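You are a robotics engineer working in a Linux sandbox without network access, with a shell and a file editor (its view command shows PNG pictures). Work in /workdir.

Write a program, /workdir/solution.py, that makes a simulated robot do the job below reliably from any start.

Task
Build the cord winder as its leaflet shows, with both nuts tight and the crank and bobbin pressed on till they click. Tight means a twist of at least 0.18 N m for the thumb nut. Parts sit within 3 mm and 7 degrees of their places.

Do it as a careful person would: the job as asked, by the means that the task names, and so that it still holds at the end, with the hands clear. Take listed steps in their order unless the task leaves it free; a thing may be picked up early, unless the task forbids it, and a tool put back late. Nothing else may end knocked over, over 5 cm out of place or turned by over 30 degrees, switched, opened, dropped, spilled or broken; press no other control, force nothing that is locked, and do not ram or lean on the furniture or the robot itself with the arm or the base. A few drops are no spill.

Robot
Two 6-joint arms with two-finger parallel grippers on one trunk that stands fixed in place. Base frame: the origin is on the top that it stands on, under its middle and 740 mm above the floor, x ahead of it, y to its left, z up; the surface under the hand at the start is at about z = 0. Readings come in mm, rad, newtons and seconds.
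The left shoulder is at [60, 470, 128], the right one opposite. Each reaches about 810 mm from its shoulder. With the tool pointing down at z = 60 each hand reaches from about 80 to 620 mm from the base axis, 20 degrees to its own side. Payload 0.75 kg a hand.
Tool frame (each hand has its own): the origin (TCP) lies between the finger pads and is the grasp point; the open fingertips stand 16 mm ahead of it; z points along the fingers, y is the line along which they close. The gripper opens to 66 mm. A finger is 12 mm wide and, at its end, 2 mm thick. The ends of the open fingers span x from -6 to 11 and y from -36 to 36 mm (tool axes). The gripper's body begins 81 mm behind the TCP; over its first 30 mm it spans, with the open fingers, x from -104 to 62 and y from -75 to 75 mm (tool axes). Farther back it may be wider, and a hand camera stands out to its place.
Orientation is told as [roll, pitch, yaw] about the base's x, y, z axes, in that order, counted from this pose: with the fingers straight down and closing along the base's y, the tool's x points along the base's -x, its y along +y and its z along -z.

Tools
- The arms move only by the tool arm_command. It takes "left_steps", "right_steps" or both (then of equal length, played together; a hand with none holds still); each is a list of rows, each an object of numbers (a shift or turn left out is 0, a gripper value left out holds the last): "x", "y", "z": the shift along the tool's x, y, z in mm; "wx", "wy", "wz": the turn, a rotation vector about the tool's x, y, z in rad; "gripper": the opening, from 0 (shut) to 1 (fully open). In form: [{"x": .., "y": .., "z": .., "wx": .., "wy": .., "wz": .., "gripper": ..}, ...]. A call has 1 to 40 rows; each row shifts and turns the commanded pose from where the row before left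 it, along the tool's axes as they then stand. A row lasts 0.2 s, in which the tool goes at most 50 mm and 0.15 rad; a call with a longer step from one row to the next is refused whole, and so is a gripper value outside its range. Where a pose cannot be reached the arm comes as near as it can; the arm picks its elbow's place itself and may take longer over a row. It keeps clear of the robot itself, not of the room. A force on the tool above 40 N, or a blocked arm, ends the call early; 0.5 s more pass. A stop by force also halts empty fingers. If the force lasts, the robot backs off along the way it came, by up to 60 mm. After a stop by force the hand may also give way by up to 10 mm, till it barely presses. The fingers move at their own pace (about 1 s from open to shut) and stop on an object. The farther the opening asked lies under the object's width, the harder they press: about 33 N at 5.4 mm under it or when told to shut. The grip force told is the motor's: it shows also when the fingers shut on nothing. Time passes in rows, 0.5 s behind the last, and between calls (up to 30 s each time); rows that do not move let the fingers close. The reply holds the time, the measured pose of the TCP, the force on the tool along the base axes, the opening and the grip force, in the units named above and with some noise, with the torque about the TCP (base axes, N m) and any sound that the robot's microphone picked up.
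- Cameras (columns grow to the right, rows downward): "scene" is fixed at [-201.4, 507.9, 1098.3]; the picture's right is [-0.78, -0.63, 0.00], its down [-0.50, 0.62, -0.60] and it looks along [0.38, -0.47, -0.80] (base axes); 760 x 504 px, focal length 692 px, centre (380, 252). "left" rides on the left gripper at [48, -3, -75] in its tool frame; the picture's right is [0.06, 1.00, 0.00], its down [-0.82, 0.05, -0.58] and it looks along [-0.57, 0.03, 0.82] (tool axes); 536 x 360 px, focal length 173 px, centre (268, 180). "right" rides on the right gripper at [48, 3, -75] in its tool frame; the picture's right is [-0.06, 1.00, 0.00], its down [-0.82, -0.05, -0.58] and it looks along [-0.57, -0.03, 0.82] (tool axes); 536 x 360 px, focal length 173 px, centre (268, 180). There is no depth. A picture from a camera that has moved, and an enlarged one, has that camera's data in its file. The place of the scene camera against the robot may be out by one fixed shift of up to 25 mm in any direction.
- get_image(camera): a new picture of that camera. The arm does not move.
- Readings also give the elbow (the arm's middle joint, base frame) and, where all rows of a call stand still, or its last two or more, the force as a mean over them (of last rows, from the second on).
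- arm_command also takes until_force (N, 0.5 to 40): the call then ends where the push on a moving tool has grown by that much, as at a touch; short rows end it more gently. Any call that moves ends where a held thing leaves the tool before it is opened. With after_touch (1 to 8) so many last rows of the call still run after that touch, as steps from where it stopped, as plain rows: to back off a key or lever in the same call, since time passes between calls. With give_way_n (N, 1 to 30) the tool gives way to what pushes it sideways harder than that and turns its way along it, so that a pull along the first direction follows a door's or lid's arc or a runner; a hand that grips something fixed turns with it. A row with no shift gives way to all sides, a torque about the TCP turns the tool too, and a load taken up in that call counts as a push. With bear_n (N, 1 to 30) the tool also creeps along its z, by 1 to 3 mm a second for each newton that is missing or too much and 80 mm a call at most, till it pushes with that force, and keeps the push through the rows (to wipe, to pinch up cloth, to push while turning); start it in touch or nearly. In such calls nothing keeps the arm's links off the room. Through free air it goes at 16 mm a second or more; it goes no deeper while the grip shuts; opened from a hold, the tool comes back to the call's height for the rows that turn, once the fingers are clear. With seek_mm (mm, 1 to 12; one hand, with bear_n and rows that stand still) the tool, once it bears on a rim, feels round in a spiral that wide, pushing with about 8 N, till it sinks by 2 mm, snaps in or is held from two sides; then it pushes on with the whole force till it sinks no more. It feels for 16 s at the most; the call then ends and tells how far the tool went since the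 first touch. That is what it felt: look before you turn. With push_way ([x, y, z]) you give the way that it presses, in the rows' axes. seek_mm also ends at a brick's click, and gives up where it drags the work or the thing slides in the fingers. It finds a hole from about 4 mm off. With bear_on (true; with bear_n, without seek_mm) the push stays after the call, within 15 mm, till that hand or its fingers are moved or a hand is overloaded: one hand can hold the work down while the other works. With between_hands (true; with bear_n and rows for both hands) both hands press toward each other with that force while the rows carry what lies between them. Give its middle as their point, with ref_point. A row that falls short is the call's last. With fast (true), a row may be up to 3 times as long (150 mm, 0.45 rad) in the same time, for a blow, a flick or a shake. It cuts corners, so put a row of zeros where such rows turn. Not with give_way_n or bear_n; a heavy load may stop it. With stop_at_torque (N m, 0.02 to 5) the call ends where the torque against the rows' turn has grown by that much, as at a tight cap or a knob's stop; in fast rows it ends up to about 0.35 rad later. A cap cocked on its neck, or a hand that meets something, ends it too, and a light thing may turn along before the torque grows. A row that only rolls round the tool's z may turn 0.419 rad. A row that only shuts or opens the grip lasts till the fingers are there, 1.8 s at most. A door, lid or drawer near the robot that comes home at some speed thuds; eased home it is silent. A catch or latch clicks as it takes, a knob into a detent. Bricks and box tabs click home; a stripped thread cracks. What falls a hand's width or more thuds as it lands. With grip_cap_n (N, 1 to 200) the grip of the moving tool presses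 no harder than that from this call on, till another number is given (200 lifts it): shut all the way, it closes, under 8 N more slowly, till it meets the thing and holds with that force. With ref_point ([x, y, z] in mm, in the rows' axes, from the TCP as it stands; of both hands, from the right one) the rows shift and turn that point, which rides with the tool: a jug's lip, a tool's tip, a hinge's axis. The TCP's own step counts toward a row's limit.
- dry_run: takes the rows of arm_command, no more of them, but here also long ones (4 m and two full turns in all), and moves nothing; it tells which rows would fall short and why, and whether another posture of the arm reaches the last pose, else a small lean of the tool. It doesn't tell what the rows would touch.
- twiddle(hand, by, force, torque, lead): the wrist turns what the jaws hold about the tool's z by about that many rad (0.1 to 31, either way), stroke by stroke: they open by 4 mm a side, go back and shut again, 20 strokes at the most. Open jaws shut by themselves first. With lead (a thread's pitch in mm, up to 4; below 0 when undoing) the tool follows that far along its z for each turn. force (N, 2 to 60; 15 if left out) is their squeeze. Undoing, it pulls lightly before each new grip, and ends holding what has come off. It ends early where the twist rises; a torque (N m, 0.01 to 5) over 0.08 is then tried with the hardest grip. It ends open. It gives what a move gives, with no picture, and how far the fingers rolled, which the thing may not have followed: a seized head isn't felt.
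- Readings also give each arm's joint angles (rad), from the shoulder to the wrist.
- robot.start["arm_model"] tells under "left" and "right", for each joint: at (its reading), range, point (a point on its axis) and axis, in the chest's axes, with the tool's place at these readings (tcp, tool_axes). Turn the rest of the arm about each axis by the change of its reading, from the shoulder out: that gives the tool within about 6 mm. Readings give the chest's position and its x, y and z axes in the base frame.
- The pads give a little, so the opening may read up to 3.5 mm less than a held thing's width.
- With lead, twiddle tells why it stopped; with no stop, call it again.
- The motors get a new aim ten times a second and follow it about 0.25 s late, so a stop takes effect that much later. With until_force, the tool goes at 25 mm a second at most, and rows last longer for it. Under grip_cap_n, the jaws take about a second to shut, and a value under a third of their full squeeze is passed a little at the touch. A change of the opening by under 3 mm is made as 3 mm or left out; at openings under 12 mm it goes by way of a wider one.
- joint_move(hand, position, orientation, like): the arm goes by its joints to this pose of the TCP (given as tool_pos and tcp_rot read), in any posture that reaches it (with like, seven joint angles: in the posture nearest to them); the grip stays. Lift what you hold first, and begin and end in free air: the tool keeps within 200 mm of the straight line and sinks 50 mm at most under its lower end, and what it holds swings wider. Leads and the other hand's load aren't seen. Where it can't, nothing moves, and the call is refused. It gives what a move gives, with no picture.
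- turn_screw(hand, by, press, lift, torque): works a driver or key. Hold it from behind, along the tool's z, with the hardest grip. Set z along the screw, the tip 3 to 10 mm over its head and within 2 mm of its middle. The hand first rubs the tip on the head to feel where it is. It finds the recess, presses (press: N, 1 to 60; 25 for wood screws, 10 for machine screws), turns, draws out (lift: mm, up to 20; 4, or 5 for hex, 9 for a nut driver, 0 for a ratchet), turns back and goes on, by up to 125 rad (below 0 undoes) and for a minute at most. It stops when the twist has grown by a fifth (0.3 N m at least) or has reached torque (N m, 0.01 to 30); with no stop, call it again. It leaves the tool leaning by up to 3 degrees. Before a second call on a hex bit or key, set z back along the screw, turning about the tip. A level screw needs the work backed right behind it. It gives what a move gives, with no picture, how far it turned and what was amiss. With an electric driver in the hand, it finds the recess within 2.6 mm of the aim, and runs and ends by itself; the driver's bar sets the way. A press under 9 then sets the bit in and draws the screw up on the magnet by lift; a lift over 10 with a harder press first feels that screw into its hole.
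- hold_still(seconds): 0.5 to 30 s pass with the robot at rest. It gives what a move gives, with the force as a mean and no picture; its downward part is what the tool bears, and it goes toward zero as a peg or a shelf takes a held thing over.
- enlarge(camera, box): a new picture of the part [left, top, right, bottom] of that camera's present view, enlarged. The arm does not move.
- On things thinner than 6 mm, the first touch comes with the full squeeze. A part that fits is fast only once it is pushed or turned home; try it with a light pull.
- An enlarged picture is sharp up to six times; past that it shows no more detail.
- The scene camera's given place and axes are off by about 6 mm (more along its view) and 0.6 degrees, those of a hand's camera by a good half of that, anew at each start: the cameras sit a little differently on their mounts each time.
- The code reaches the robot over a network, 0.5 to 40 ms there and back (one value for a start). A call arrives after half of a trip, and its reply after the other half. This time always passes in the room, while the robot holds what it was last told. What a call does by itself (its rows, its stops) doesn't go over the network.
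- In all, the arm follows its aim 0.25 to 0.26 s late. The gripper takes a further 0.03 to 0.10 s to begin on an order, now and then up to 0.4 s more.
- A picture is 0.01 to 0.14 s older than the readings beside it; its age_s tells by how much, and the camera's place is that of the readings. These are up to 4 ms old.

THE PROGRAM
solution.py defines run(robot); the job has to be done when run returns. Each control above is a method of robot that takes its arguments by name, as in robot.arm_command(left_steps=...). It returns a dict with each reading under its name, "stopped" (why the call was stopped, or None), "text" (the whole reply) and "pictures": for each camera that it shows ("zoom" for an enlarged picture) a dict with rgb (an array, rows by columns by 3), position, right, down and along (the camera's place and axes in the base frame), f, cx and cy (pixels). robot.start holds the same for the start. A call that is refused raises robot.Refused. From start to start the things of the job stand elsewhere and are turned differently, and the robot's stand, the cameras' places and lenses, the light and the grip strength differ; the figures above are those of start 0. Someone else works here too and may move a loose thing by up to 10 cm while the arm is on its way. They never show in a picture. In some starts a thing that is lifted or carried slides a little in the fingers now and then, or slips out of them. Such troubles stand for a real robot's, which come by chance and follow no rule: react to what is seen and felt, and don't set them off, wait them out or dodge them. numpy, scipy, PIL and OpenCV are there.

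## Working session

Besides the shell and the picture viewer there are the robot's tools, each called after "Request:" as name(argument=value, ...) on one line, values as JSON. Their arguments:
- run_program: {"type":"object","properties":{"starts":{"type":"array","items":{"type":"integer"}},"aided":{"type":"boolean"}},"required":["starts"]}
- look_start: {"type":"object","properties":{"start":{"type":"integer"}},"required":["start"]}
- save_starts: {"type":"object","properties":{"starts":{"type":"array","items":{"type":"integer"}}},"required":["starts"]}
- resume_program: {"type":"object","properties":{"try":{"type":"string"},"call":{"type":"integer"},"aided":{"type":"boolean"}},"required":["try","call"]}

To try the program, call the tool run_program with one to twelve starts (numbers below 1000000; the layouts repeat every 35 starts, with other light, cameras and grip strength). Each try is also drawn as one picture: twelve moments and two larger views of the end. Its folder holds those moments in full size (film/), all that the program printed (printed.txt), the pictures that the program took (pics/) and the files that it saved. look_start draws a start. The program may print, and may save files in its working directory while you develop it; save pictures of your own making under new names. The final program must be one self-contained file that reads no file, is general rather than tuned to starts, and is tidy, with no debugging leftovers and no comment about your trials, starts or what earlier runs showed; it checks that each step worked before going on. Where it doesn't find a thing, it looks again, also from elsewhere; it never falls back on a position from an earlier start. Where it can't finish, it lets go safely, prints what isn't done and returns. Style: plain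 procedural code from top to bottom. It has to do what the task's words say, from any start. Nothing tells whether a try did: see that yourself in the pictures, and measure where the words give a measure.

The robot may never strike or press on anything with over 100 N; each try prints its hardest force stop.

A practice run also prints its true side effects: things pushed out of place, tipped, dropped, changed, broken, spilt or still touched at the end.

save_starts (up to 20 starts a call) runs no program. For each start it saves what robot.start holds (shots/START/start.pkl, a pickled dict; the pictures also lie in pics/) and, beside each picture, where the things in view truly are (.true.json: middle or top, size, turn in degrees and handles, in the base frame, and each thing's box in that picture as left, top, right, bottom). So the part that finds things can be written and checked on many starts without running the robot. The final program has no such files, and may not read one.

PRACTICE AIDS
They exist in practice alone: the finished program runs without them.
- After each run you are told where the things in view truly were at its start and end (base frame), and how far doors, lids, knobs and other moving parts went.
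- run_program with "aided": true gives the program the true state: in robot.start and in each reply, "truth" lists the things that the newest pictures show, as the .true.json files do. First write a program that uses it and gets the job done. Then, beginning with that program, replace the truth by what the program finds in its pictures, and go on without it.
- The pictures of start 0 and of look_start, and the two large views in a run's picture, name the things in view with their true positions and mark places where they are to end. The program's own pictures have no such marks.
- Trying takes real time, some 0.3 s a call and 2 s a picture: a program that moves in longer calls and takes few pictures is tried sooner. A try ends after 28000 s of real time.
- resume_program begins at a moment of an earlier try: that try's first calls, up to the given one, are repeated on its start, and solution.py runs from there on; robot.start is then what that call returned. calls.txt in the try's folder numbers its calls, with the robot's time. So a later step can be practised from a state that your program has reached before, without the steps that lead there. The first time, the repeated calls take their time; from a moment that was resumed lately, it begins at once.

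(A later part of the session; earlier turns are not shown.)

```bash
cd /workdir && cat src/90_main.py; cat full.py; cat dev_hooks.py; cat scen.py; cat off.py
```

```text
# ---------------------------------------------------------------- the job

def bring(job, step):
    """Fetches a step's part and gets it onto its pin. Returns the arm that holds it, and its seat."""
    for _ in range(5):
        arm, direct = take(job, step)
        if direct:
            return arm, enter(job, arm, step)
        set_down(job, arm, step)
    raise RuntimeError('the %s cannot be taken the right way up' % step['name'])


def free_hands(job, step):
    """Lifts both hands clear. What they carry is set down, and what is on its pin stays there."""
    for arm in job['arms'].values():
        read(arm, arm['robot'].hold_still(seconds=0.5))
        if holding(arm) and not arm['load'].get('on_pin'):
            relax(arm)
            rise(job, arm)
            set_down(job, arm, step)
        else:
            let_go(job, arm)


def regain(job, step):
    """After a mishap, takes hold of the part again where it was left on its pin, or else seeks and brings it anew.

    A bobbin that would not click is upside down: it is taken off, and brought anew the other way up.
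    """
    free_hands(job, step)
    place = job['board'] @ raised(step['seat'], 60) @ DOWN
    arm = take_turn(job, min(job['arms'], key=lambda hand: stretch(job['arms'][hand], place)))
    seek_base(job, arm)
    part, points = dict(kind=step['kind'], pose=job['board'] @ seats(job, step)[0]), obstacles(job, None)
    _, _, tool = min(grasps(job, part), key=lambda grasp: 20 * abs(grasp[0]) + hindrance(job, arm, grasp[2], grasp[1], points))
    clear = max(job['top'], step['entry'] + corners(KINDS[step['kind']]['solids'])[:, 2].max())
    travel(job, arm, lifted(arm, tool, clear + 22), FULL_OPENING)
    sight_base(job, arm)
    frame = sight_on_pin(job, arm, step, seats(job, step)[0], np.arange(0, step['last'] - step['seat'][2, 3] - 2, 4))
    if frame is None:
        job['upturned'] = False
        look_around(job)
        return bring(job, step)
    grip(job, arm, dict(part, pose=job['board'] @ frame), tool)
    if job['upturned']:
        job['upturned'] = False
        rise(job, arm)
        set_down(job, arm, step)
        job['loose'][-1].update(pose=end_for_end(job['loose'][-1]), moves=0)
        return bring(job, step)
    return arm, min(seats(job, step), key=lambda seat: abs(wrapped(heading(seat) - heading(frame))))


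def retire(job, arm):
    """Lowers whatever a hand still holds onto what lies under it, lets go, and takes the arm out of the way."""
    if holding(arm):
        tool = tool_pose(arm)
        sink(arm, raised(tool, hang(arm, tool) - tool[2, 3]))
        let_go(job, arm)
    park(job, arm)


def get_ready(job):
    """Finds the board, learns the arms' errors from it, and finds the parts."""
    views = survey(job)
    board = spot_board(refresh(job, views))
    if board is None:
        raise RuntimeError('the base is not to be seen')
    job['board'] = board
    calibrate(job)
    take_stock(job, views)


def run(robot):
    clicks = []
    job = dict(arms={hand: make_arm(robot, hand, clicks) for hand in ('left', 'right')}, top=66.0, built=[],
               surveys=0, misses=[], failed=[], upturned=False)
    chart_room(job, np.zeros(GRID.shape[:2], bool))
    mishaps = 0
    while len(job['built']) < len(STEPS) and mishaps < 6:
        step = STEPS[len(job['built'])]
        try:
            if 'loose' not in job:
                get_ready(job)
            finish(job, *(regain if mishaps else bring)(job, step), step)
        except Exception as trouble:
            print('%s: %s' % (step['name'], trouble))
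            mishaps += 1
        else:
            print('%s: in place' % step['name'])
            mishaps = 0
            clicks.clear()
    with suppress(Exception):
        free_hands(job, step)
    for arm in job['arms'].values():
        with suppress(Exception):
            retire(job, arm)
    left = [step['name'] for step in STEPS[len(job['built']):]]
    print('Not done: ' + ', '.join(left) if left else 'The cord winder is built.')


def run(robot):
    main_run(Counted(robot))


import pickle, time, os, glob
from PIL import Image
np.set_printoptions(precision=2, suppress=True, linewidth=200)
def N(T): return numbers(T) * [1, 1, 1, 57.3, 57.3, 57.3]
def F(v): return '[' + ' '.join('%.1f' % x for x in np.ravel(v)) + ']'
def slim(tiles): return [{k: t[k] for k in ('rgb', 'f', 'centre', 'q', 'opening', 'hand', 'tool', 'camera')} for t in tiles]
def bare(job):
    return dict(job, arms={h: {k: v for k, v in a.items() if k not in ('robot', 'reply')} for h, a in job['arms'].items()})
DEV = dict(calls=0, t=0.0, log=None, n=0, job=None, shots=[], reply=None)


def L(*a):
    if DEV['log'] is None: DEV['log'] = open('log.txt', 'w')
    print('%d/%.0f' % (DEV['calls'], DEV['t']), *a, file=DEV['log'], flush=True)


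class Counted:
    def __init__(self, robot): self._r = robot; self.start = robot.start; self.Refused = robot.Refused
    def __getattr__(self, name):
        f = getattr(self._r, name)
        def g(*a, **k):
            DEV['calls'] += 1
            if DEV['t'] > DEV.get('limit', 3000): L('!! time limit'); raise SystemExit
            r = f(*a, **k); DEV['t'] = r.get('t', DEV['t'])
            extra = [l for l in r['text'].split('\n') if not l.startswith(('t:', 'left_', 'right_', 'chest')) and l.strip() and 'joints allow' not in l and 'stops so far' not in l]
            if r.get('stopped'): extra.append(' '.join('%s %s %s open %s' % (h, r[h + '_tool_pos'], r[h + '_tcp_rot'], r[h + '_opening']) for h in ('left', 'right') if h in r['stopped']))
            if name not in ('enlarge', 'hold_still', 'get_image') and extra: L('   >>', name, ' | '.join(extra)[:400])
            if r.get('truth'): DEV['truth'] = r['truth']
            return r
        return g


def _wrap(name, after, before=None):
    f = globals()[name]
    def g(*a, **k):
        t0 = time.process_time(); s = before(*a, **k) if before else None
        try: r = f(*a, **k)
        except Exception as e:
            if not getattr(e, 'seen', 0):
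                import traceback
                L('!!', name, e if isinstance(e, RuntimeError) else traceback.format_exc()); e.seen = 1; keep('err')
            raise
        DEV['s'] = s; after(r, time.process_time() - t0, *a, **k); return r
    globals()[name] = g


def keep(tag):
    for k, tiles in enumerate(DEV['shots'][-2:]):
        pickle.dump(dict(tiles=slim(tiles), job=bare(DEV['job'])), open('%s_%d_%d.pkl' % (tag, DEV['calls'], k), 'wb'))


def checkpoint(job, tag):
    pickle.dump(dict(job=bare(job), calls=DEV['calls'], fresh=1), open('ck_%s.pkl' % tag, 'wb')); L('checkpoint', tag)


CLICKS = []
def attach(robot, path):
    D = pickle.load(open(path, 'rb')); job = DEV['job'] = D['job']; DEV['calls'] = D.get('calls', 111); robot = Counted(robot)
    job.setdefault('surveys', 1); job.setdefault('misses', []); job.setdefault('upturned', False); job.setdefault('failed', [])
    for a in job['arms'].values():
        a['clicks'] = CLICKS
        if 'signs' not in a:
            a['signs'] = np.r_[np.ones(5), np.sign(a['axes'][5] @ a['tool'][:3, 2])]
            for k in 'at', 'aim', 'trim': a[k] = a[k] * a['signs']
            a['axes'] = a['axes'] * a['signs'][:, None]; a['errors'][5] *= a['signs'][5]
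        pass; a['robot'] = robot; read(a, robot.hold_still(seconds=0.5))
        if 'fresh' not in D: anchor(a)
    return job, D


def overlay(tiles, things, tag):
    ims = []
    for t in tiles:
        img = t['rgb'].copy()
        for solids, T in things:
            P, _, _ = outline(solids, T, t['camera'], t['fingers'], 1.2)
            for u in pixels(t, moved(T, P)):
                if 0 <= u[0] < WIDTH - 1 and 0 <= u[1] < HEIGHT - 1: img[int(u[1]):int(u[1]) + 2, int(u[0]):int(u[0]) + 2] = (0, 255, 0)
        ims.append(img)
    Image.fromarray(np.hstack(ims)).save('v%04d_%s.jpg' % (DEV['calls'], tag), quality=85)


def _snap(r, dt, *a): DEV['shots'] = DEV['shots'][-3:] + [r]
def _fit_part(r, dt, kind, guess, tiles, *a):
    DEV['fit'] = (kind, guess, tiles, r)
def _last(tag):
    kind, guess, tiles, (frame, support) = DEV['fit']; overlay(tiles, [(kind['solids'], frame)], tag)
    return 'sup %.2f d %s' % (support, F(gap(guess, frame) * [1, 1, 1, 57.3, 57.3, 57.3]))
_wrap('snap', _snap)
_wrap('fit_part', _fit_part)
_wrap('choose', lambda r, dt, job, step: L('choose', step['name'], F(middle(r[0])), 'score %.2f' % r[0]['score'], r[1][0]['hand'], 'lean %.0f' % (180 - 57.3 * tilt(r[1][1])), 'direct' if r[1][2] else 'relay', '%.0fs' % dt))
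_wrap('find_again', lambda r, dt, job, arm, part: L(' find', r and (F(middle(r) - middle(part)), 'sup %.2f score %.2f' % (r['support'], r['score']))) or (r is None and len(glob.glob('find_*')) < 12 and keep('find')))
def _miss(arm, goal, probes):
    landing = true_chain(arm, arm['q'] + shoulder_step(arm, arm['q'], tool_pose(arm)[2, 3] - goal[2, 3]))[0]
    return norm((moved(landing, probes) - moved(goal, probes))[:, :2], axis=1).max()
_wrap('poise', lambda r, dt, *a: DEV.update(goal=a[1], probes=a[4]) or L('  poise miss %.2f calls %d' % (_miss(a[0], a[1], a[4]), DEV['calls'] - DEV['s'])), lambda *a: DEV['calls'])
_wrap('dip', lambda r, dt, arm, *a: a[1] and L('  dip left %.1f calls %d force %s' % (tool_pose(arm)[2, 3] - a[0], DEV['calls'] - DEV['s'], F(arm['force'])), 'off', F(DEV['goal'][:3, :3].T @ ((moved(tool_pose(arm), DEV['probes']) - moved(DEV['goal'], DEV['probes'])).mean(0) * (1, 1, 0)))[:-5] if 'goal' in DEV else ''), lambda *a: DEV['calls'])
_wrap('sight_load', lambda r, dt, arm, *a: L('  load', _last('load'), 'held', F(arm['load']['pose'][:3, 3]), 'open %.1f' % arm['opening']))
def _fit_board(r, dt, *a): DEV.setdefault('fb', []).append(r)
_wrap('fit_board', _fit_board)
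_wrap('sight_base', lambda r, dt, job, arm: L('  base', r, ' '.join('%.2f/%.2f' % f[1:] for f in DEV['fb']), 'd', F(N(inv(DEV['s']) @ job['board'])[[0, 1, 5]])) or overlay(DEV['shots'][-1], [(BOARD, job['board'])], 'board'), lambda job, *a: DEV.update(fb=[]) or job['board'])
_wrap('seek_base', lambda r, dt, job, arm: L('  seek', F(N(job['board'])[[0, 1, 5]])))
_wrap('roll', lambda r, dt, arm, a: 0 < a < 1.1 and DEV.setdefault('tw', []).append('%.0f' % (100 * r) + ('(stop %.1f)' % arm['opening'] if arm['reply']['stopped'] else '')))
def _regrip(job, arm, nut, angle): L('  tw', ' '.join(DEV['tw'])); DEV['tw'] = []
_wrap('regrip', lambda r, dt, job, arm, nut, a: L('  regrip', _last('nut'), 'nut', F(nut['pose'][:3, 3]), 'in tool', F(moved(inv(DEV['shots'][-1][0]['tool']), nut['pose'][:3, 3]))), _regrip)
_wrap('screw_on', lambda r, dt, *a: L('  screwed', r, ' '.join(DEV['tw'])), lambda *a: DEV.update(tw=[]))
_wrap('fit', lambda r, dt, solids, guess, tiles, *a, **k: DEV.update(rawfit=(r[0], r[1].sum() / (len(r[1]) + 10), solids, tiles)))
_wrap('sight_pin', lambda r, dt, job, arm, step: L('  pin sup %.2f' % DEV['rawfit'][1], 'd', F(N(inv(DEV['s'] @ step['seat']) @ DEV['rawfit'][0] @ step['seat']))) or overlay(DEV['rawfit'][3], [(DEV['rawfit'][2], DEV['rawfit'][0])], 'pin'), lambda job, *a: job['board'])
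_wrap('lower', lambda r, dt, job, arm, step, seat: L('  lowered to %.1f calls %d force %s' % (foot_height(arm, step) - seat[2, 3], DEV['calls'] - DEV['s'], F(arm['force']))), lambda *a: DEV['calls'])
_wrap('sight_on_pin', lambda r, dt, job, arm, step, seat, h: L(' on_pin', None if r is None else F(N(inv(seat) @ r)), _last('seated')) or (r is None and keep('seated')))
_wrap('take_stock', lambda r, dt, job, views: (len(glob.glob('stock_*')) < 3 and pickle.dump(dict(job=bare(job), views=[slim(v) for v in views]), open('stock_%d.pkl' % DEV['calls'], 'wb'))) or L('stock %.0fs' % dt, ' '.join('%s%s%.2f%s' % (p['kind'], F(middle(p)[:2]), p['score'], '*' * int(tilt(p['pose']) > 0.5)) for p in job['loose'])))


def _entered(seat, dt, job, arm, step):
    tool = tool_pose(arm); f = tool @ arm['load']['pose']; b = job['board']
    d = (moved(f, step['bores']) - moved(b @ seat, step['bores'])) * (1, 1, 0)
    L('  entered', step['kind'], arm['hand'], 'off', F((d @ tool[:3, :3])[:, :2]), 'tilt %.1f' % (57.3 * tilt(f)))
_wrap('enter', _entered)
_wrap('set_fingers', lambda r, dt, arm, o: o == 0 and L('  shut to %.1f force %.1f' % (arm['opening'], arm['reply'][arm['hand'] + '_grip_force'])))

def _drive(r, dt, arm, *a): DEV.setdefault('dr', []).append('%s%s' % (F(arm['force']), '%.1f' % tool_pose(arm)[2, 3]))
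_wrap('drive', _drive)
_wrap('bear_down', lambda r, dt, arm, *a: L('  pressed', bool(arm['clicks']), 'moved', F(tool_pose(arm)[:3, 3] - DEV['s']), ' '.join(DEV['dr'][-5:])), lambda arm, *a: DEV.update(dr=[]) or tool_pose(arm)[:3, 3])
_wrap('fit_eye', lambda r, dt, frame, tiles: L('   eye %.1f %.1fs' % (57.3 * heading(inv(frame) @ r), dt)) or overlay(tiles, [(EYE, r)], 'eye'))
for _n in 'take', 'grip', 'press_on', 'travel', 'bring', 'survey': _wrap(_n, lambda *a: None)
_wrap('regain', lambda *a: None, lambda job, step: checkpoint(job, str(DEV['calls'])))
_wrap('set_down', lambda r, dt, job, arm, step: L(' set down', F(job['loose'][-1]['pose'][:3, 3])))
_wrap('finish', lambda r, dt, job, arm, seat, step: L('DONE', step['name'], 'cpu %.0f' % time.process_time()) or checkpoint(job, str(DEV['calls'])))
_wrap('get_ready', lambda r, dt, job: L('ready', F(N(job['board']))) or checkpoint(job, str(DEV['calls'])), lambda job: DEV.update(job=job))
_wrap('fit_errors', lambda r, dt, arms, s, b: DEV.update(cal=r[1]))
_wrap('calibrate', lambda r, dt, job: L('cal', F(DEV['cal']), 'mounts', ' '.join('%.2f' % a['mount_support'] for a in job['arms'].values())))
main_run = run


def find_checkpoint(robot):
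    """The checkpoint that belongs to the moment that is resumed."""
    import glob
    for path in sorted(glob.glob('/workdir/runs/*/ck_*.pkl'))[::-1]:
        n = path.split('ck_')[1][:-4]
        log = path.split('ck_')[0] + 'log.txt'
        for l in open(log):
            if l.rstrip().endswith('checkpoint ' + n) and abs(float(l.split()[0].split('/')[1]) - robot.start['t']) < 0.6:
                D = pickle.load(open(path, 'rb'))
                q = np.array(robot.start['right_joint angles'])[JOINTS], np.array(robot.start['left_joint angles'])[JOINTS]
                if all(abs(D['job']['arms'][h]['q'][:3] - v[:3]).max() < 0.03 for h, v in zip(('right', 'left'), q)): return path


def go_on(robot, mishap=0, steps=1, **state):
    """Runs the main loop from a checkpoint."""
    path = find_checkpoint(robot)
    job, D = attach(robot, path); L('from', path); job.update(state); DEV['limit'] = robot.start['t'] + 1500
    until = min(15, len(job['built']) + steps)
    while len(job['built']) < until and mishap < 6:
        step = STEPS[len(job['built'])]
        try: finish(job, *(regain if mishap else bring)(job, step), step)
        except Exception as e: L('mishap', repr(e)); mishap += 1
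        else: mishap = 0; CLICKS.clear()


NM = {'white bush': 'bush', 'large gear': 'large', 'medium gear': 'medium', 'small gear': 'small', 'black pillar': 'pillar', 'cord spool': 'spool', 'cord guide': 'guide', 'thumb nut': 'nut', 'crank': 'crank', 'empty bobbin': 'bobbin', 'gear cover': 'cover'}
DEV['limit'] = 4200
def _truth(name, near):
    T = DEV.get('truth') or []
    T = T.get('things', T) if isinstance(T, dict) else T
    return ['%s tilt %s' % (t.get('centre'), t.get('tilt')) for t in T if NM.get(t['name']) == name and norm(np.array(t['centre'])[:2] - near[:2]) < 90]
_wrap('find_again', lambda r, dt, job, arm, part: L('   truth', _truth(part['kind'], middle(part)), 'seen tilt %.0f' % (57.3 * tilt((r or part)['pose']))))
meshing = lambda job, name: 0.0


def new_job(robot):
    job = dict(arms={hand: make_arm(robot, hand, CLICKS) for hand in ('left', 'right')}, top=66.0, built=[], surveys=0, misses=[], failed=[], upturned=False)
    chart_room(job, np.zeros(GRID.shape[:2], bool)); DEV['job'] = job
    return job


def probe(job, robot, n):
    rng = np.random.default_rng(which(robot)); out = []
    for hand, arm in job['arms'].items():
        k = 0
        while k < n:
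            r, a = rng.uniform(70, 200), rng.uniform(-1.2, 1.2)
            goal = pose(r * np.cos(a), r * np.sin(a), rng.choice([20, 40, 100]), rz=rng.uniform(0, 2 * PI)) @ DOWN @ pose(ry=rng.choice([0, 0, 0.3, -0.3, 0.6, -0.6, 0.85, -0.85]))
            hub = pose(300 - goal[0, 3], arm['shoulder'][1] * 0.3 - goal[1, 3], 60) @ goal
            if reachable(arm, goal) is None or reachable(arm, hub) is None or not -15 < headroom(job, arm, goal) < 50: continue
            k += 1
            qs = np.linspace(arm['q'], reachable(arm, hub), 5)
            frames = [chain(arm, q)[0] for q in qs] + [goal]
            rows = [dict(zip(('x', 'y', 'z', 'wx', 'wy', 'wz'), numbers(inv(a) @ b).round(4).tolist())) for a, b in zip(frames, frames[1:])]
            try: text = robot._r.dry_run(**{hand + '_steps': rows})['text']
            except Exception as e: text = 'refused %s' % e
            out.append((hand, goal, text))
    pickle.dump(dict(out=out, job=bare(job)), open('probe.pkl', 'wb'))


def first(name): return next(s for s in STEPS if s['kind'] == name)


def recover(job, step, only):
    """As bring does, up to holding the part upright; then puts it down."""
    for mishap in range(4):
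        try:
            free_hands(job, step); look_around(job)
            for _ in range(5):
                same = [p for p in job['loose'] if p['kind'] == step['kind']]
                if len(same) > 1:
                    odd = min(same, key=lambda p: norm(middle(p)[:2] - only[:2]) - 200 * (tilt(p['pose']) > 0.5))
                    for p in same: p['score'] = 1.6 if p is odd else -2
                    only = middle(odd)
                if same and all(tilt(p['pose']) < 0.3 for p in same): L('RECOVERED', step['kind'], 'mishaps', mishap); return
                arm, direct = take(job, step)
                set_down(job, arm, step); only = middle(job['loose'][-1])
                if tilt(job['loose'][-1]['pose']) < 0.3:
                    part = job['loose'][-1]
                    travel(job, arm, lifted(arm, level(part['pose']) @ pose(rz=heading(tool_pose(arm)) - heading(part['pose']) + PI) @ DOWN, job['top'] + 26) , FULL_OPENING)
                    find_again(job, arm, part)
        except Exception as e: L('mishap', repr(e))
    L('LOST', step['kind'])


def dropped(job, name, rng):
    step = first(name)
    try:
        arm, _ = take(job, step)
        for _ in range(60):
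            T = tool_pose(arm); a = rng.uniform(0, 2 * PI); m = rng.uniform(0.5, 0.85)
            goal = placed(turn(m * np.array([np.cos(a), np.sin(a), 0])) @ T[:3, :3], T[:3, 3])
            goal = raised(goal, hang(arm, goal) - goal[2, 3] + rng.uniform(35, 60))
            if reachable(arm, goal) is not None and headroom(job, arm, goal) > 5: slide(arm, goal); break
        set_fingers(arm, 66); arm['load'] = None
        L('DROP', name, F(tool_pose(arm)[:3, 3]))
        recover(job, step, tool_pose(arm)[:3, 3])
    except Exception as e: L('setup failed', name, repr(e)); free_hands(job, step)


def relay(job, part, choose_pick, choose_down):
    step = first(part['kind']); points = obstacles(job, part)
    picks = [(hindrance(job, a, tool, width, points) + choose_pick(lean, width), a, tool) for lean, width, tool in grasps(job, part) for a in job['arms'].values()]
    _, arm, tool = min(picks, key=lambda p: p[0])
    take_turn(job, arm['hand']); travel(job, arm, lifted(arm, tool, job['top'] + 26), FULL_OPENING)
    part = find_again(job, arm, part); grip(job, arm, part, tool); rise(job, arm); sight_load(arm, (2, 0.6, 2, 0.02, 0.06, 0.05))
    return arm


def to_edge(job, name):
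    """Lays a round part on its side and puts it against the board."""
    global best_spot
    step = first(name); real = best_spot
    try:
        part = min((p for p in job['loose'] if p['kind'] == name), key=lambda p: plan(job, p, step)[0])
        part['pose'] = end_for_end(part)
        for p in job['loose']:
            if p['kind'] == name and p is not part: p['score'] = -2
        arm, _ = take(job, step); set_down(job, arm, step)
        part = job['loose'][-1]
        arm = relay(job, part, lambda lean, width: 100 * (width != tallness(name)) + 10 * abs(lean), None)
        held, r = arm['load']['pose'], corners(KINDS[name]['solids'])[:, 0].max()
        points = obstacles(job, None); options = []
        for side in 1, -1:
            for x in range(-110, 111, 20):
                for flip in 0, PI:
                    for lean in 0.3, -0.3, 0.45, -0.45:
                        tool = job['board'] @ pose(x, side * (63.5 + r), r + 0.3, rz=PI / 2 + flip) @ DOWN @ pose(ry=lean)
                        tool = tool @ pose(*-moved(held, (0, 0, tallness(name) / 2)))
                        c = moved(tool @ held, (0, 0, tallness(name) / 2)); others = points[abs(moved(inv(job['board']), points)[:, 1]) > 64]
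                        options.append((hindrance(job, arm, tool, arm['opening'], points) + 100 * (norm(others[:, :2] - c[:2], axis=1).min() < 45), tool))
        cost, tool = min(options, key=lambda o: o[0])
        best_spot = lambda *a: (0, tool)
        set_down(job, arm, step); best_spot = real
        L('EDGE', name, 'cost %.1f' % cost, F(middle(job['loose'][-1])))
        recover(job, step, middle(job['loose'][-1]))
    except Exception as e: best_spot = real; L('setup failed', name, repr(e)); free_hands(job, step); look_around(job)


def upturned(job):
    order = [2, 5, 11]
    STEPS[:] = [STEPS[i] for i in order] + [s for i, s in enumerate(STEPS) if i not in order]
    mishaps = 0
    for p in job['loose']:
        if p['kind'] == 'bobbin': p['pose'] = end_for_end(p)
    while len(job['built']) < 3 and mishaps < 6:
        step = STEPS[len(job['built'])]
        try: finish(job, *(regain if mishaps else bring)(job, step), step)
        except Exception as e: L('mishap', repr(e)); mishaps += 1
        else: mishaps = 0; CLICKS.clear()
from lib import *
import pickle, time
from PIL import Image
np.set_printoptions(precision=2, suppress=True, linewidth=200)
def N(T): return numbers(T) * [1, 1, 1, 57.3, 57.3, 57.3]
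def F(v): return '[' + ' '.join('%.1f' % x for x in np.ravel(v)) + ']'
def load(path):
    D = pickle.load(open(path, 'rb')); tiles = D['tiles']
    for t in tiles: t['fingers'] = fingers_at(t['tool'], t['opening'])
    D['job'].setdefault('failed', []); return D['job'], tiles
def over(tiles, things):
    ims = []
    for t in tiles:
        img = t['rgb'].copy()
        for solids, T in things:
            P, _, _ = outline(solids, T, t['camera'], t['fingers'], 1.5)
            for u in pixels(t, moved(T, P)):
                if 0 <= u[0] < WIDTH - 1 and 0 <= u[1] < HEIGHT - 1: img[int(u[1]):int(u[1]) + 2, int(u[0]):int(u[0]) + 2] = (0, 255, 0)
        ims.append(img)
    return ims
def sheet(ims, cols, w=1400):
    cw = w // cols; ch = cw * 360 // 536
    W = Image.new('RGB', (cw * cols, ch * ((len(ims) + cols - 1) // cols)))
    for i, m in enumerate(ims): W.paste(Image.fromarray(m).resize((cw, ch)), (cw * (i % cols), ch * (i // cols)))
    W.save('pics/a.jpg', quality=85)
def stock(path):
    D = pickle.load(open(path, 'rb')); job = D['job']; views = D['views']
    job.setdefault('failed', []); refresh(job, views); return job, views
def topimg(tiles, h=0):
    im = np.dstack([top_view(tiles, lambda t: t['rgb'][..., c], h)[0] for c in range(3)])
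    return np.uint8(np.clip(im, 0, 255))
def upimg(im): return np.ascontiguousarray(im.swapaxes(0, 1)[::-1, ::-1])
```

```bash
cd /workdir && ls runs/042_start36 | grep -v '^v0' | head -60; sed -n '/DONE second pillar/,$p' runs/042_start36/log.txt | cut -c1-220 | head -120
```

```text
calls.txt
ck_1007.pkl
ck_1175.pkl
ck_131.pkl
ck_176.pkl
ck_226.pkl
ck_294.pkl
ck_339.pkl
ck_406.pkl
ck_450.pkl
ck_502.pkl
ck_549.pkl
ck_571.pkl
ck_744.pkl
ck_912.pkl
err_1007_0.pkl
err_1007_1.pkl
err_1175_0.pkl
err_1175_1.pkl
err_1267_0.pkl
err_1267_1.pkl
err_571_0.pkl
err_571_1.pkl
err_744_0.pkl
err_744_1.pkl
err_912_0.pkl
err_912_1.pkl
film
film.png
log.txt
pics
printed.txt
seated_1032_0.pkl
seated_1032_1.pkl
seated_1200_0.pkl
seated_1200_1.pkl
seated_595_0.pkl
seated_595_1.pkl
seated_769_0.pkl
seated_769_1.pkl
seated_937_0.pkl
seated_937_1.pkl
solution.py
stock_131.pkl
stock_644.pkl
stock_694.pkl
v1028_board.jpg
v1032_seated.jpg
v1196_board.jpg
v1200_seated.jpg
549/985 DONE second pillar cpu 163
549/985 checkpoint 549
549/985 choose cover [415.0 -47.0 14.3] score 1.63 right lean 11 direct 0s
554/992  find ('[-0.2 1.0 0.4]', 'sup 0.76 score 1.66')
561/1004   poise miss 0.89 calls 1
563/1006   dip left -3.7 calls 2 force [-8.7 -9.1 0.3] off [-0.8 -1.5 
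564/1008   shut to 38.9 force 33.7
570/1014   load sup 0.72 d [-0.1 0.1 0.2 0.0 0.0 -0.1] held [2.9 -0.1 9.0] open 38.9
571/1017    >> arm_command stopped in row 9 (right hand): the held thing left the tool; the commanded pose is now the measured one | left [274.3, 400.7, 198.3] [-0.012, 0.03, -0.308] open 29.6 right [280.2, -45.5, 121.0]
571/1017 !! drive the right arm was stopped in row 9 (right hand): the held thing left the tool; the commanded pose is now the measured one
571/1017 checkpoint 571
585/1037   seek [281.3 -59.4 -90.2]
591/1043   base True 0.62/0.61 0.24/0.12 0.20/0.13 0.62/0.61 0.62/0.61 0.34/0.39 0.35/0.17 0.31/0.09 0.46/0.37 0.48/0.26 0.47/0.33 0.48/0.31 0.62/0.61 0.62/0.61 0.62/0.61 0.47/0.29 0.48/0.39 0.48/0.19 0.49/0.27 d [4.5 0.
595/1046  on_pin None sup 0.21 d [0.1 0.3 -0.1 -0.1 0.5 -0.8]
644/1101 stock 50s bobbin[279.3 -258.1]1.66 nut[216.7 -311.1]1.65 crank[377.5 195.4]1.65* spool[147.6 -132.2]1.61 nut[410.6 -196.4]1.59* guide[292.7 120.8]1.52
694/1195 stock 51s bobbin[279.2 -258.0]1.69 crank[376.0 195.4]1.66* spool[148.0 -132.0]1.64 nut[216.4 -311.8]1.63 nut[409.7 -196.8]1.61* guide[291.9 122.0]1.54
744/1286 stock 39s spool[148.0 -132.3]1.72 bobbin[279.2 -258.1]1.69 cover[336.0 -41.4]1.67 nut[409.0 -195.1]1.66 nut[217.0 -311.7]1.56 crank[378.9 194.5]1.53* guide[292.8 121.6]1.52
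744/1286 !! choose no cover is found where a hand can get at it
744/1286 checkpoint 744
759/1339   seek [281.4 -59.6 -90.3]
765/1346   base True 0.61/0.64 0.24/0.14 0.21/0.13 0.61/0.64 0.61/0.64 0.33/0.33 0.34/0.24 0.30/0.06 0.44/0.29 0.46/0.26 0.48/0.32 0.47/0.30 0.61/0.64 0.61/0.64 0.61/0.64 0.48/0.29 0.45/0.39 0.48/0.13 0.47/0.27 d [4.4 0.
769/1349  on_pin None sup 0.22 d [0.1 0.3 -0.5 -1.2 0.1 -0.7]
812/1398 stock 50s spool[147.8 -132.2]1.69 crank[376.1 196.2]1.62* bobbin[279.2 -258.2]1.60 nut[409.2 -195.3]1.59 nut[216.4 -311.7]1.54 guide[291.8 121.4]1.52
862/1489 stock 46s bobbin[279.3 -258.1]1.66 nut[216.6 -310.9]1.64 crank[377.3 195.7]1.64* spool[147.4 -132.1]1.61 nut[410.1 -196.3]1.58* guide[292.2 121.7]1.51
912/1586 stock 52s bobbin[279.3 -258.0]1.68 crank[376.2 195.4]1.64* spool[147.9 -132.9]1.61 nut[216.7 -311.8]1.61 nut[409.3 -196.9]1.56 guide[292.3 121.8]1.52
912/1586 !! choose no cover is found where a hand can get at it
912/1586 checkpoint 912
927/1640   seek [281.2 -59.7 -90.2]
933/1646   base True 0.62/0.60 0.25/0.10 0.20/0.17 0.62/0.60 0.62/0.61 0.35/0.34 0.35/0.21 0.30/0.09 0.45/0.29 0.48/0.25 0.47/0.30 0.47/0.30 0.62/0.61 0.62/0.61 0.62/0.61 0.47/0.35 0.48/0.28 0.49/0.08 0.48/0.28 d [4.5 0.
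937/1649  on_pin None sup 0.24 d [-0.1 -0.5 -5.2 2.3 0.2 -0.1]
986/1705 stock 43s spool[148.1 -132.5]1.72 bobbin[279.1 -258.2]1.69 crank[377.7 196.4]1.67* cover[336.1 -41.7]1.66 nut[409.0 -195.1]1.63 nut[216.8 -311.7]1.58 guide[292.8 121.5]1.53
986/1705 choose cover [336.1 -41.7 22.7] score 1.66 right lean -0 direct 0s
992/1748  find ('[-0.0 0.2 0.5]', 'sup 0.80 score 1.70')
1005/1791   poise miss 1.47 calls 7
1006/1792   dip left 14.4 calls 1 force [-4.3 -6.4 36.4] off [-3.9 -0.1
1007/1793    >> arm_command stopped in row 1 (right hand): the force on the tool passed its limit at 40 N (the readings are from after the stop); the commanded pose is now the measured one | right [331.8, -35.6, 48.7] [-
1007/1793 !! drive the right arm was stopped in row 1 (right hand): the force on the tool passed its limit at 40 N (the readings are from after the stop); the commanded pose is now the measured one
1007/1793 checkpoint 1007
1022/1810   seek [281.1 -59.7 -90.2]
1028/1817   base True 0.63/0.62 0.24/0.12 0.22/0.14 0.62/0.63 0.63/0.62 0.33/0.35 0.32/0.19 0.29/0.09 0.46/0.35 0.49/0.30 0.49/0.33 0.48/0.29 0.63/0.63 0.63/0.63 0.63/0.62 0.49/0.31 0.49/0.30 0.49/0.15 0.50/0.25 d [4.2 1
1032/1820  on_pin None sup 0.21 d [0.1 0.0 -1.8 1.5 0.5 -0.8]
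1075/1869 stock 54s spool[148.0 -132.3]1.69 crank[376.4 196.1]1.63* nut[409.3 -195.0]1.58 guide[292.0 121.5]1.54 nut[216.6 -311.3]1.54 bobbin[279.2 -258.0]1.46
1125/1959 stock 50s bobbin[279.3 -258.0]1.66 crank[377.5 195.3]1.65* nut[216.9 -311.0]1.65 nut[410.8 -195.8]1.63* spool[147.6 -132.0]1.60 guide[292.8 122.0]1.52
1175/2052 stock 40s bobbin[279.4 -257.6]1.69 cover[335.7 -41.3]1.68 crank[376.2 195.5]1.65* nut[216.6 -311.4]1.64 spool[148.2 -131.8]1.63 nut[409.3 -196.1]1.59 guide[292.0 122.2]1.51
1175/2052 !! choose no cover is found where a hand can get at it
1175/2052 checkpoint 1175
1190/2106   seek [281.2 -60.0 -90.3]
1196/2113   base True 0.62/0.60 0.25/0.11 0.21/0.16 0.62/0.61 0.62/0.61 0.35/0.37 0.34/0.17 0.29/0.08 0.46/0.30 0.49/0.26 0.48/0.29 0.48/0.26 0.62/0.62 0.62/0.61 0.62/0.61 0.49/0.34 0.48/0.28 0.47/0.10 0.47/0.23 d [4.0 1
1200/2116  on_pin None sup 0.21 d [-0.1 0.1 -4.4 1.2 0.1 -0.2]
1249/2172 stock 40s spool[148.0 -132.2]1.72 cover[336.1 -41.4]1.66 crank[377.4 196.6]1.66* nut[409.1 -195.2]1.64 bobbin[279.2 -258.2]1.62 guide[292.5 121.8]1.54 nut[217.0 -312.0]1.54
1249/2172 choose cover [336.1 -41.4 22.9] score 1.66 right lean 11 direct 0s
1255/2216  find ('[-0.4 0.3 0.1]', 'sup 0.81 score 1.71')
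1265/2238   poise miss 1.51 calls 4
1266/2239   dip left 12.7 calls 1 force [-4.6 -10.0 23.1] off [4.1 2.1
1267/2241   shut to 0.0 force 24.8
1267/2241 !! grip the fingers have missed the cover
```

```bash
cd /workdir; cat drops.py; cat digest.py
```

```text
NM = {'white bush': 'bush', 'large gear': 'large', 'medium gear': 'medium', 'small gear': 'small', 'black pillar': 'pillar', 'cord spool': 'spool', 'cord guide': 'guide', 'thumb nut': 'nut', 'crank': 'crank', 'empty bobbin': 'bobbin', 'gear cover': 'cover'}
DEV['limit'] = 9000
DROPPED = set(globals().get('SKIP', ()))
_grip0 = grip


def grip(job, arm, part, tool):
    _grip0(job, arm, part, tool)
    name = part['kind']
    if name in DROPPED or part['pose'][2, 3] > 25: return
    DROPPED.add(name)
    rng = np.random.default_rng(int(DEV['t'] * 100))
    slide(arm, lifted(arm, tool_pose(arm), tool_pose(arm)[2, 3] + 25))
    for _ in range(30):
        T = tool_pose(arm); a = rng.uniform(0, 2 * PI); m = rng.uniform(0, 0.12 if name == 'cover' else 0.6)
        goal = placed(turn(m * np.array([np.cos(a), np.sin(a), 0])) @ T[:3, :3], T[:3, 3] + (0, 0, rng.uniform(15, 85)))
        if reachable(arm, goal) is not None and headroom(job, arm, goal) > min(0, headroom(job, arm, T)) and goal[2, 3] - hang(arm, goal) > 25:
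            slide(arm, goal); break
    set_fingers(arm, 66)
    L('DROP', name, 'from', F(tool_pose(arm)[:3, 3]), 'tilt %.0f' % (180 - 57.3 * tilt(tool_pose(arm))))
    arm['load']['opening'] = -99
    raise RuntimeError('dropped')


def _truth(name, near):
    T = DEV.get('truth') or []
    T = T.get('things', T) if isinstance(T, dict) else T
    return ['%s tilt %s' % (t.get('centre'), t.get('tilt')) for t in T if NM.get(t['name']) == name and norm(np.array(t['centre'])[:2] - near[:2]) < 90]


_wrap('find_again', lambda r, dt, job, arm, part: L('   truth', _truth(part['kind'], middle(part)), 'seen tilt %.0f' % (57.3 * tilt((r or part)['pose']))))
import sys,re,glob
for d in sorted(glob.glob('runs/%s_start*'%sys.argv[1]), key=lambda d:int(d.split('start')[1])):
    if len(sys.argv)>2 and d.split('start')[1] not in sys.argv[2:]: continue
    print('==',d); out=[]; tries=0; cur=''; last=None
    for l in open(d+'/log.txt'):
        t,_,r=l.rstrip().partition(' '); r=r.strip()
        if r.startswith('cal'): out.append(r[:110]+'\n')
        if r.startswith('choose'):
            m=re.search(r'(left|right) lean (-?\d+) (\w+)',r); cur+=m[1][0].upper()+(str(abs(int(m[2]))) if abs(int(m[2])) else '')+('>' if m[3]=='relay' else '')
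        if r.startswith('find None'): cur+='?'
        if r.startswith('pin sup'): tries+=1; s=float(r.split()[2]); cur+='(pin%.2f)'%s if s<0.42 else ''
        if r.startswith('load'):
            v=[float(x) for x in re.search(r'd \[(.*?)\]',r)[1].split()]
            if max(map(abs,v[:3]))>1.5 or max(map(abs,v[3:]))>3.5: cur+='(slid %s)'%' '.join('%.0f'%x for x in v)
        if r.startswith('screwed'): cur+='(ok)'
        if r.startswith('pressed'): cur+='(%s)'%(re.findall(r' ([-\d.]+)\]\d',r)[-2:][0] if 'True' in r else 'noclick')
        if r.startswith('!!'): cur+=' [%s %s] '%(t,r[3:].replace('the commanded pose is now the measured one','')[:90])
        if r.startswith('>>') and 'snap' not in r and 'left the tool' not in r and 'so far' not in r:
            k=r[15:50]
            if k!=last: cur+=' {%s %s} '%(t,r[15:75])
            last=k
        if r.startswith('DONE'):
            out.append('%s:%s%s'%(''.join(w[:3] for w in r.split()[1:-2][:2]).replace('busfor','b'),cur,'x%d'%tries if tries>1 else '')); cur=''; tries=0
    print(' '.join(out),'|',cur[:600],'x%d'%tries, t)
```

```bash
cd /workdir && for r in 030 031 032 033 034 035 036 040 042; do ls -d runs/${r}_start* >/dev/null 2>&1 && python3 digest.py $r 2>/dev/null | grep -oE '^==.*|[a-z]+:[A-Z][^ ]*\(slid [^)]*\)|[a-z]+:[A-Z][^:]*left the tool' | tr '\n' ' ' | sed 's/== runs\//\n/g' | cut -c1-420; done; echo; cat runs/042_start36/printed.txt | tail -20 | cut -c1-300
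```

```text
030_start0 
030_start1 
030_start3 secpil:R(slid -0 -0 -2 0 -0 0) 
030_start4 
030_start5 medgea:L20(slid -0 1 0 4 2 -0) 

031_start5 

032_start5 

033_start0 cov:R(slid -0 1 2 0 -0 -0) cra:L>(slid 1 -0 2 -1 -0 -0) 
033_start1 
033_start5 cov:R20(slid 0 1 4 0 -0 -0) 
033_start6 firpil:R20?R11(slid 0 1 2 0 -0 0) cra:L17>(slid -0 1 -1 -7 2 1) 
033_start7 smagea:L20(slid -0 -0 0 0 0 7) firthu:R11>L(slid -1 -0 -4 -0 1 -0) 
033_start8 

034_start8 cov:R(slid 0 0 0 4 -0 -0) 
034_start9 smagea:L29>?L11>R(slid -1 1 2 0 0 0) cov:R11(slid -0 1 2 0 -0 -0) corgui:L>(slid -3 -2 2 -0 -0 -6) 
034_start10 medgea:L>(slid -0 0 -4 0 0 -4) smagea:R29(slid 1 2 -1 2 -0 6) 
034_start11 
034_start12 
034_start13 smagea:L>R(slid 0 -0 0 0 0 9) corgui:L>(slid -0 -0 -2 -0 0 -0) 

035_start10 largea:R(slid -0 0 -2 -0 -0 5) smagea:R29(slid -0 0 -4 -0 1 1) 
035_start11 
035_start12 b:R(slid 1 -0 2 0 -0 0) medgea:L29(slid -3 -0 -1 -0 0 -0) smagea:L>R(slid 0 0 -2 1 0 3) firthu:R(slid -0 0 -3 1 2 -0) bob:R29>(slid -0 0 -2 0 0 -0) cra:R26>R26>R34>R(slid 0 1 2 0 -1 0) 
035_start14 smagea:R20(slid -0 -0 -1 -0 0 -9) cov:R(slid -0 0 2 0 -0 0) 
035_start15 smagea:L>R(slid 0 0 -2 -0 -0 -2) cov:R(slid 0 0 0 4 -0 -0) 
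035_start16 smagea:R29(slid 0 1 -0 0 -0 4) 

036_start2 
036_start3 
036_start4 
036_start17 
036_start18 
036_start19 secthu:R11>(slid 1 1 -2 1 -2 -0) 

040_start17 

042_start35 

bush for the large gear: in place
bush for the medium gear: in place
bush for the small gear: in place
large gear: in place
medium gear: in place
small gear: in place
first pillar: in place
second pillar: in place
cover: the right arm was stopped in row 9 (right hand): the held thing left the tool; the commanded pose is now the measured one
cover: no cover is found where a hand can get at it
cover: no cover is found where a hand can get at it
cover: the right arm was stopped in row 1 (right hand): the force on the tool passed its limit at 40 N (the readings are from after the stop); the commanded pose is now the measured one
cover: no cover is found where a hand can get at it
cover: the fingers have missed the cover
Not done: cover, first thumb nut, second thumb nut, bobbin, crank, cord guide, cord spool
```

```bash
cd /workdir && sed -n '562,572p' runs/042_start36/calls.txt | cut -c1-700; ls runs | tr '\n' ' ' | cut -c1-3000
```

```text
562 1005.0 s arm_command
563 1006.0 s arm_command
564 1007.9 s arm_command
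565 1009.9 s arm_command
566 1012.4 s arm_command
567 1013.6 s hold_still
568 1013.8 s enlarge
569 1014.0 s enlarge
570 1014.2 s enlarge
571 1017.1 s arm_command
572 1018.3 s hold_still
001_start0 003_start0 004_start0 005_start4 006_start4 006_start9 007_start3 007_start7 008_start0 008_start1 008_start2 008_start3 008_start4 008_start5 010_start11 010_start14 010_start15 010_start6 011_start2 012_start2 013_start2 014_start2 015_start2 016_start2 017_start2 018_start2 019_start2 020_start2 021_start2 022_start2 023_start2 024_start2 025_start2 026_start2 027_start2 028_start2 029_start2 030_start0 030_start1 030_start3 030_start4 030_start5 031_start5 032_start5 033_start0 033_start1 033_start5 033_start6 033_start7 033_start8 034_start10 034_start11 034_start12 034_start13 034_start8 034_start9 035_start10 035_start11 035_start12 035_start14 035_start15 035_start16 036_start17 036_start18 036_start19 036_start2 036_start3 036_start4 037_start15 038_start3 039_start15 040_start17 041_start0 041_start1 041_start5 041_start6 041_start7 041_start9 042_start35 042_start36 042_start37 042_start38 042_start39 042_start40 042_start41 042_start42 042_start50 042_start52 042_start53 042_start54 
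```

```bash
cd /workdir && grep -l 'left the tool' runs/0[3-4]*/log.txt | while read f; do echo "== $f"; grep -B7 -m3 '>>.*left the tool' $f | cut -c1-210 | grep -E 'choose|shut|load|>>' ; done 2>/dev/null | head -90
```

```text
== runs/030_start5/log.txt
551/770 choose cover [457.7 -29.6 14.0] score 1.59 right lean 20 direct 0s
570/802   shut to 38.9 force 31.5
572/806    >> arm_command stopped in row 9 (right hand): the held thing left the tool; the commanded pose is now the measured one
646/878 choose cover [453.1 -28.2 15.3] score 1.62 right lean 20 direct 0s
662/924   shut to 38.9 force 32.0
668/929   load sup 0.67 d [-0.1 0.3 0.1 0.1 -0.1 -0.7] held [3.1 -0.0 11.2] open 38.9
669/932    >> arm_command stopped in row 9 (right hand): the held thing left the tool; the commanded pose is now the measured one
== runs/031_start5/log.txt
553/772 choose cover [457.7 -29.6 14.0] score 1.59 right lean 20 direct 0s
572/806   shut to 38.9 force 31.8
574/810    >> arm_command stopped in row 9 (right hand): the held thing left the tool; the commanded pose is now the measured one | left [271.3, 403.3, 200.8] [0.002, 0.033, -0.311] open 31.7 right [452.3, -29.
== runs/033_start0/log.txt
1216/1632 choose cord spool [195.4 -341.6 24.6] score 1.64 right lean 11 direct 0s
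1229/1656   shut to 40.2 force 32.9
1231/1661    >> arm_command stopped in row 8 (right hand): the held thing left the tool; the commanded pose is now the measured one | left [271.8, 395.4, 201.0] [-0.07, 0.023, -0.316] open 31.8 right [200.3, -3
== runs/033_start8/log.txt
799/1061   shut to 24.3 force 32.8
806/1068   shut to 24.6 force 32.6
810/1072    >> arm_command stopped in row 1 (left hand): the held thing left the tool; the commanded pose is now the measured one | left [293.6, 20.5, 68.0] [0.037, 0.033, -0.009] open 0.0
844/1116   shut to 24.6 force 32.7
851/1122   shut to 24.3 force 33.0
858/1127    >> arm_command stopped in row 1 (left hand): the held thing left the tool; the commanded pose is now the measured one | left [313.5, 40.4, 71.1] [0.007, 0.049, -0.861] open 0.0
893/1175   shut to 24.3 force 33.2
900/1182   shut to 24.9 force 33.0
909/1189    >> arm_command stopped in row 1 (left hand): the held thing left the tool; the commanded pose is now the measured one | left [341.7, 59.8, 71.3] [-0.014, 0.049, -1.305] open 0.0
== runs/035_start10/log.txt
550/782 choose cover [455.4 -91.5 14.6] score 1.66 right lean -0 direct 0s
565/803   shut to 39.0 force 28.2
566/805    >> arm_command stopped in row 6 (right hand): the held thing left the tool; the commanded pose is now the measured one | left [283.0, 405.1, 200.4] [0.045, 0.002, -0.321] open 31.8 right [452.9, -89.
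== runs/035_start11/log.txt
1164/1514 choose crank [327.5 73.5 7.4] score 1.57 left lean 34 relay 2s
1176/1542   shut to 15.4 force 33.1
1178/1545    >> arm_command stopped in row 5 (left hand): the held thing left the tool; the commanded pose is now the measured one | left [294.2, 81.0, 78.8] [-0.021, -0.562, -1.393] open 0.0
== runs/035_start15/log.txt
683/961 choose first thumb nut [326.5 -446.0 6.0] score 1.56 right lean -0 direct 1s
695/984   shut to 24.7 force 32.8
697/988    >> arm_command stopped in row 8 (right hand): the held thing left the tool; the commanded pose is now the measured one | left [271.1, 389.5, 198.4] [-0.08, -0.007, -0.314] open 31.5 right [317.8, -44
== runs/042_start36/log.txt
549/985 choose cover [415.0 -47.0 14.3] score 1.63 right lean 11 direct 0s
564/1008   shut to 38.9 force 33.7
570/1014   load sup 0.72 d [-0.1 0.1 0.2 0.0 0.0 -0.1] held [2.9 -0.1 9.0] open 38.9
571/1017    >> arm_command stopped in row 9 (right hand): the held thing left the tool; the commanded pose is now the measured one | left [274.3, 400.7, 198.3] [-0.012, 0.03, -0.308] open 29.6 right [280.2, -45
== runs/042_start37/log.txt
568/963 choose cover [412.4 -79.4 14.2] score 1.64 right lean -0 direct 0s
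584/989   shut to 39.0 force 33.0
586/994    >> arm_command stopped in row 8 (right hand): the held thing left the tool; the commanded pose is now the measured one | left [272.2, 398.6, 201.5] [-0.009, 0.003, -0.26] open 31.8 right [410.3, -79.
```

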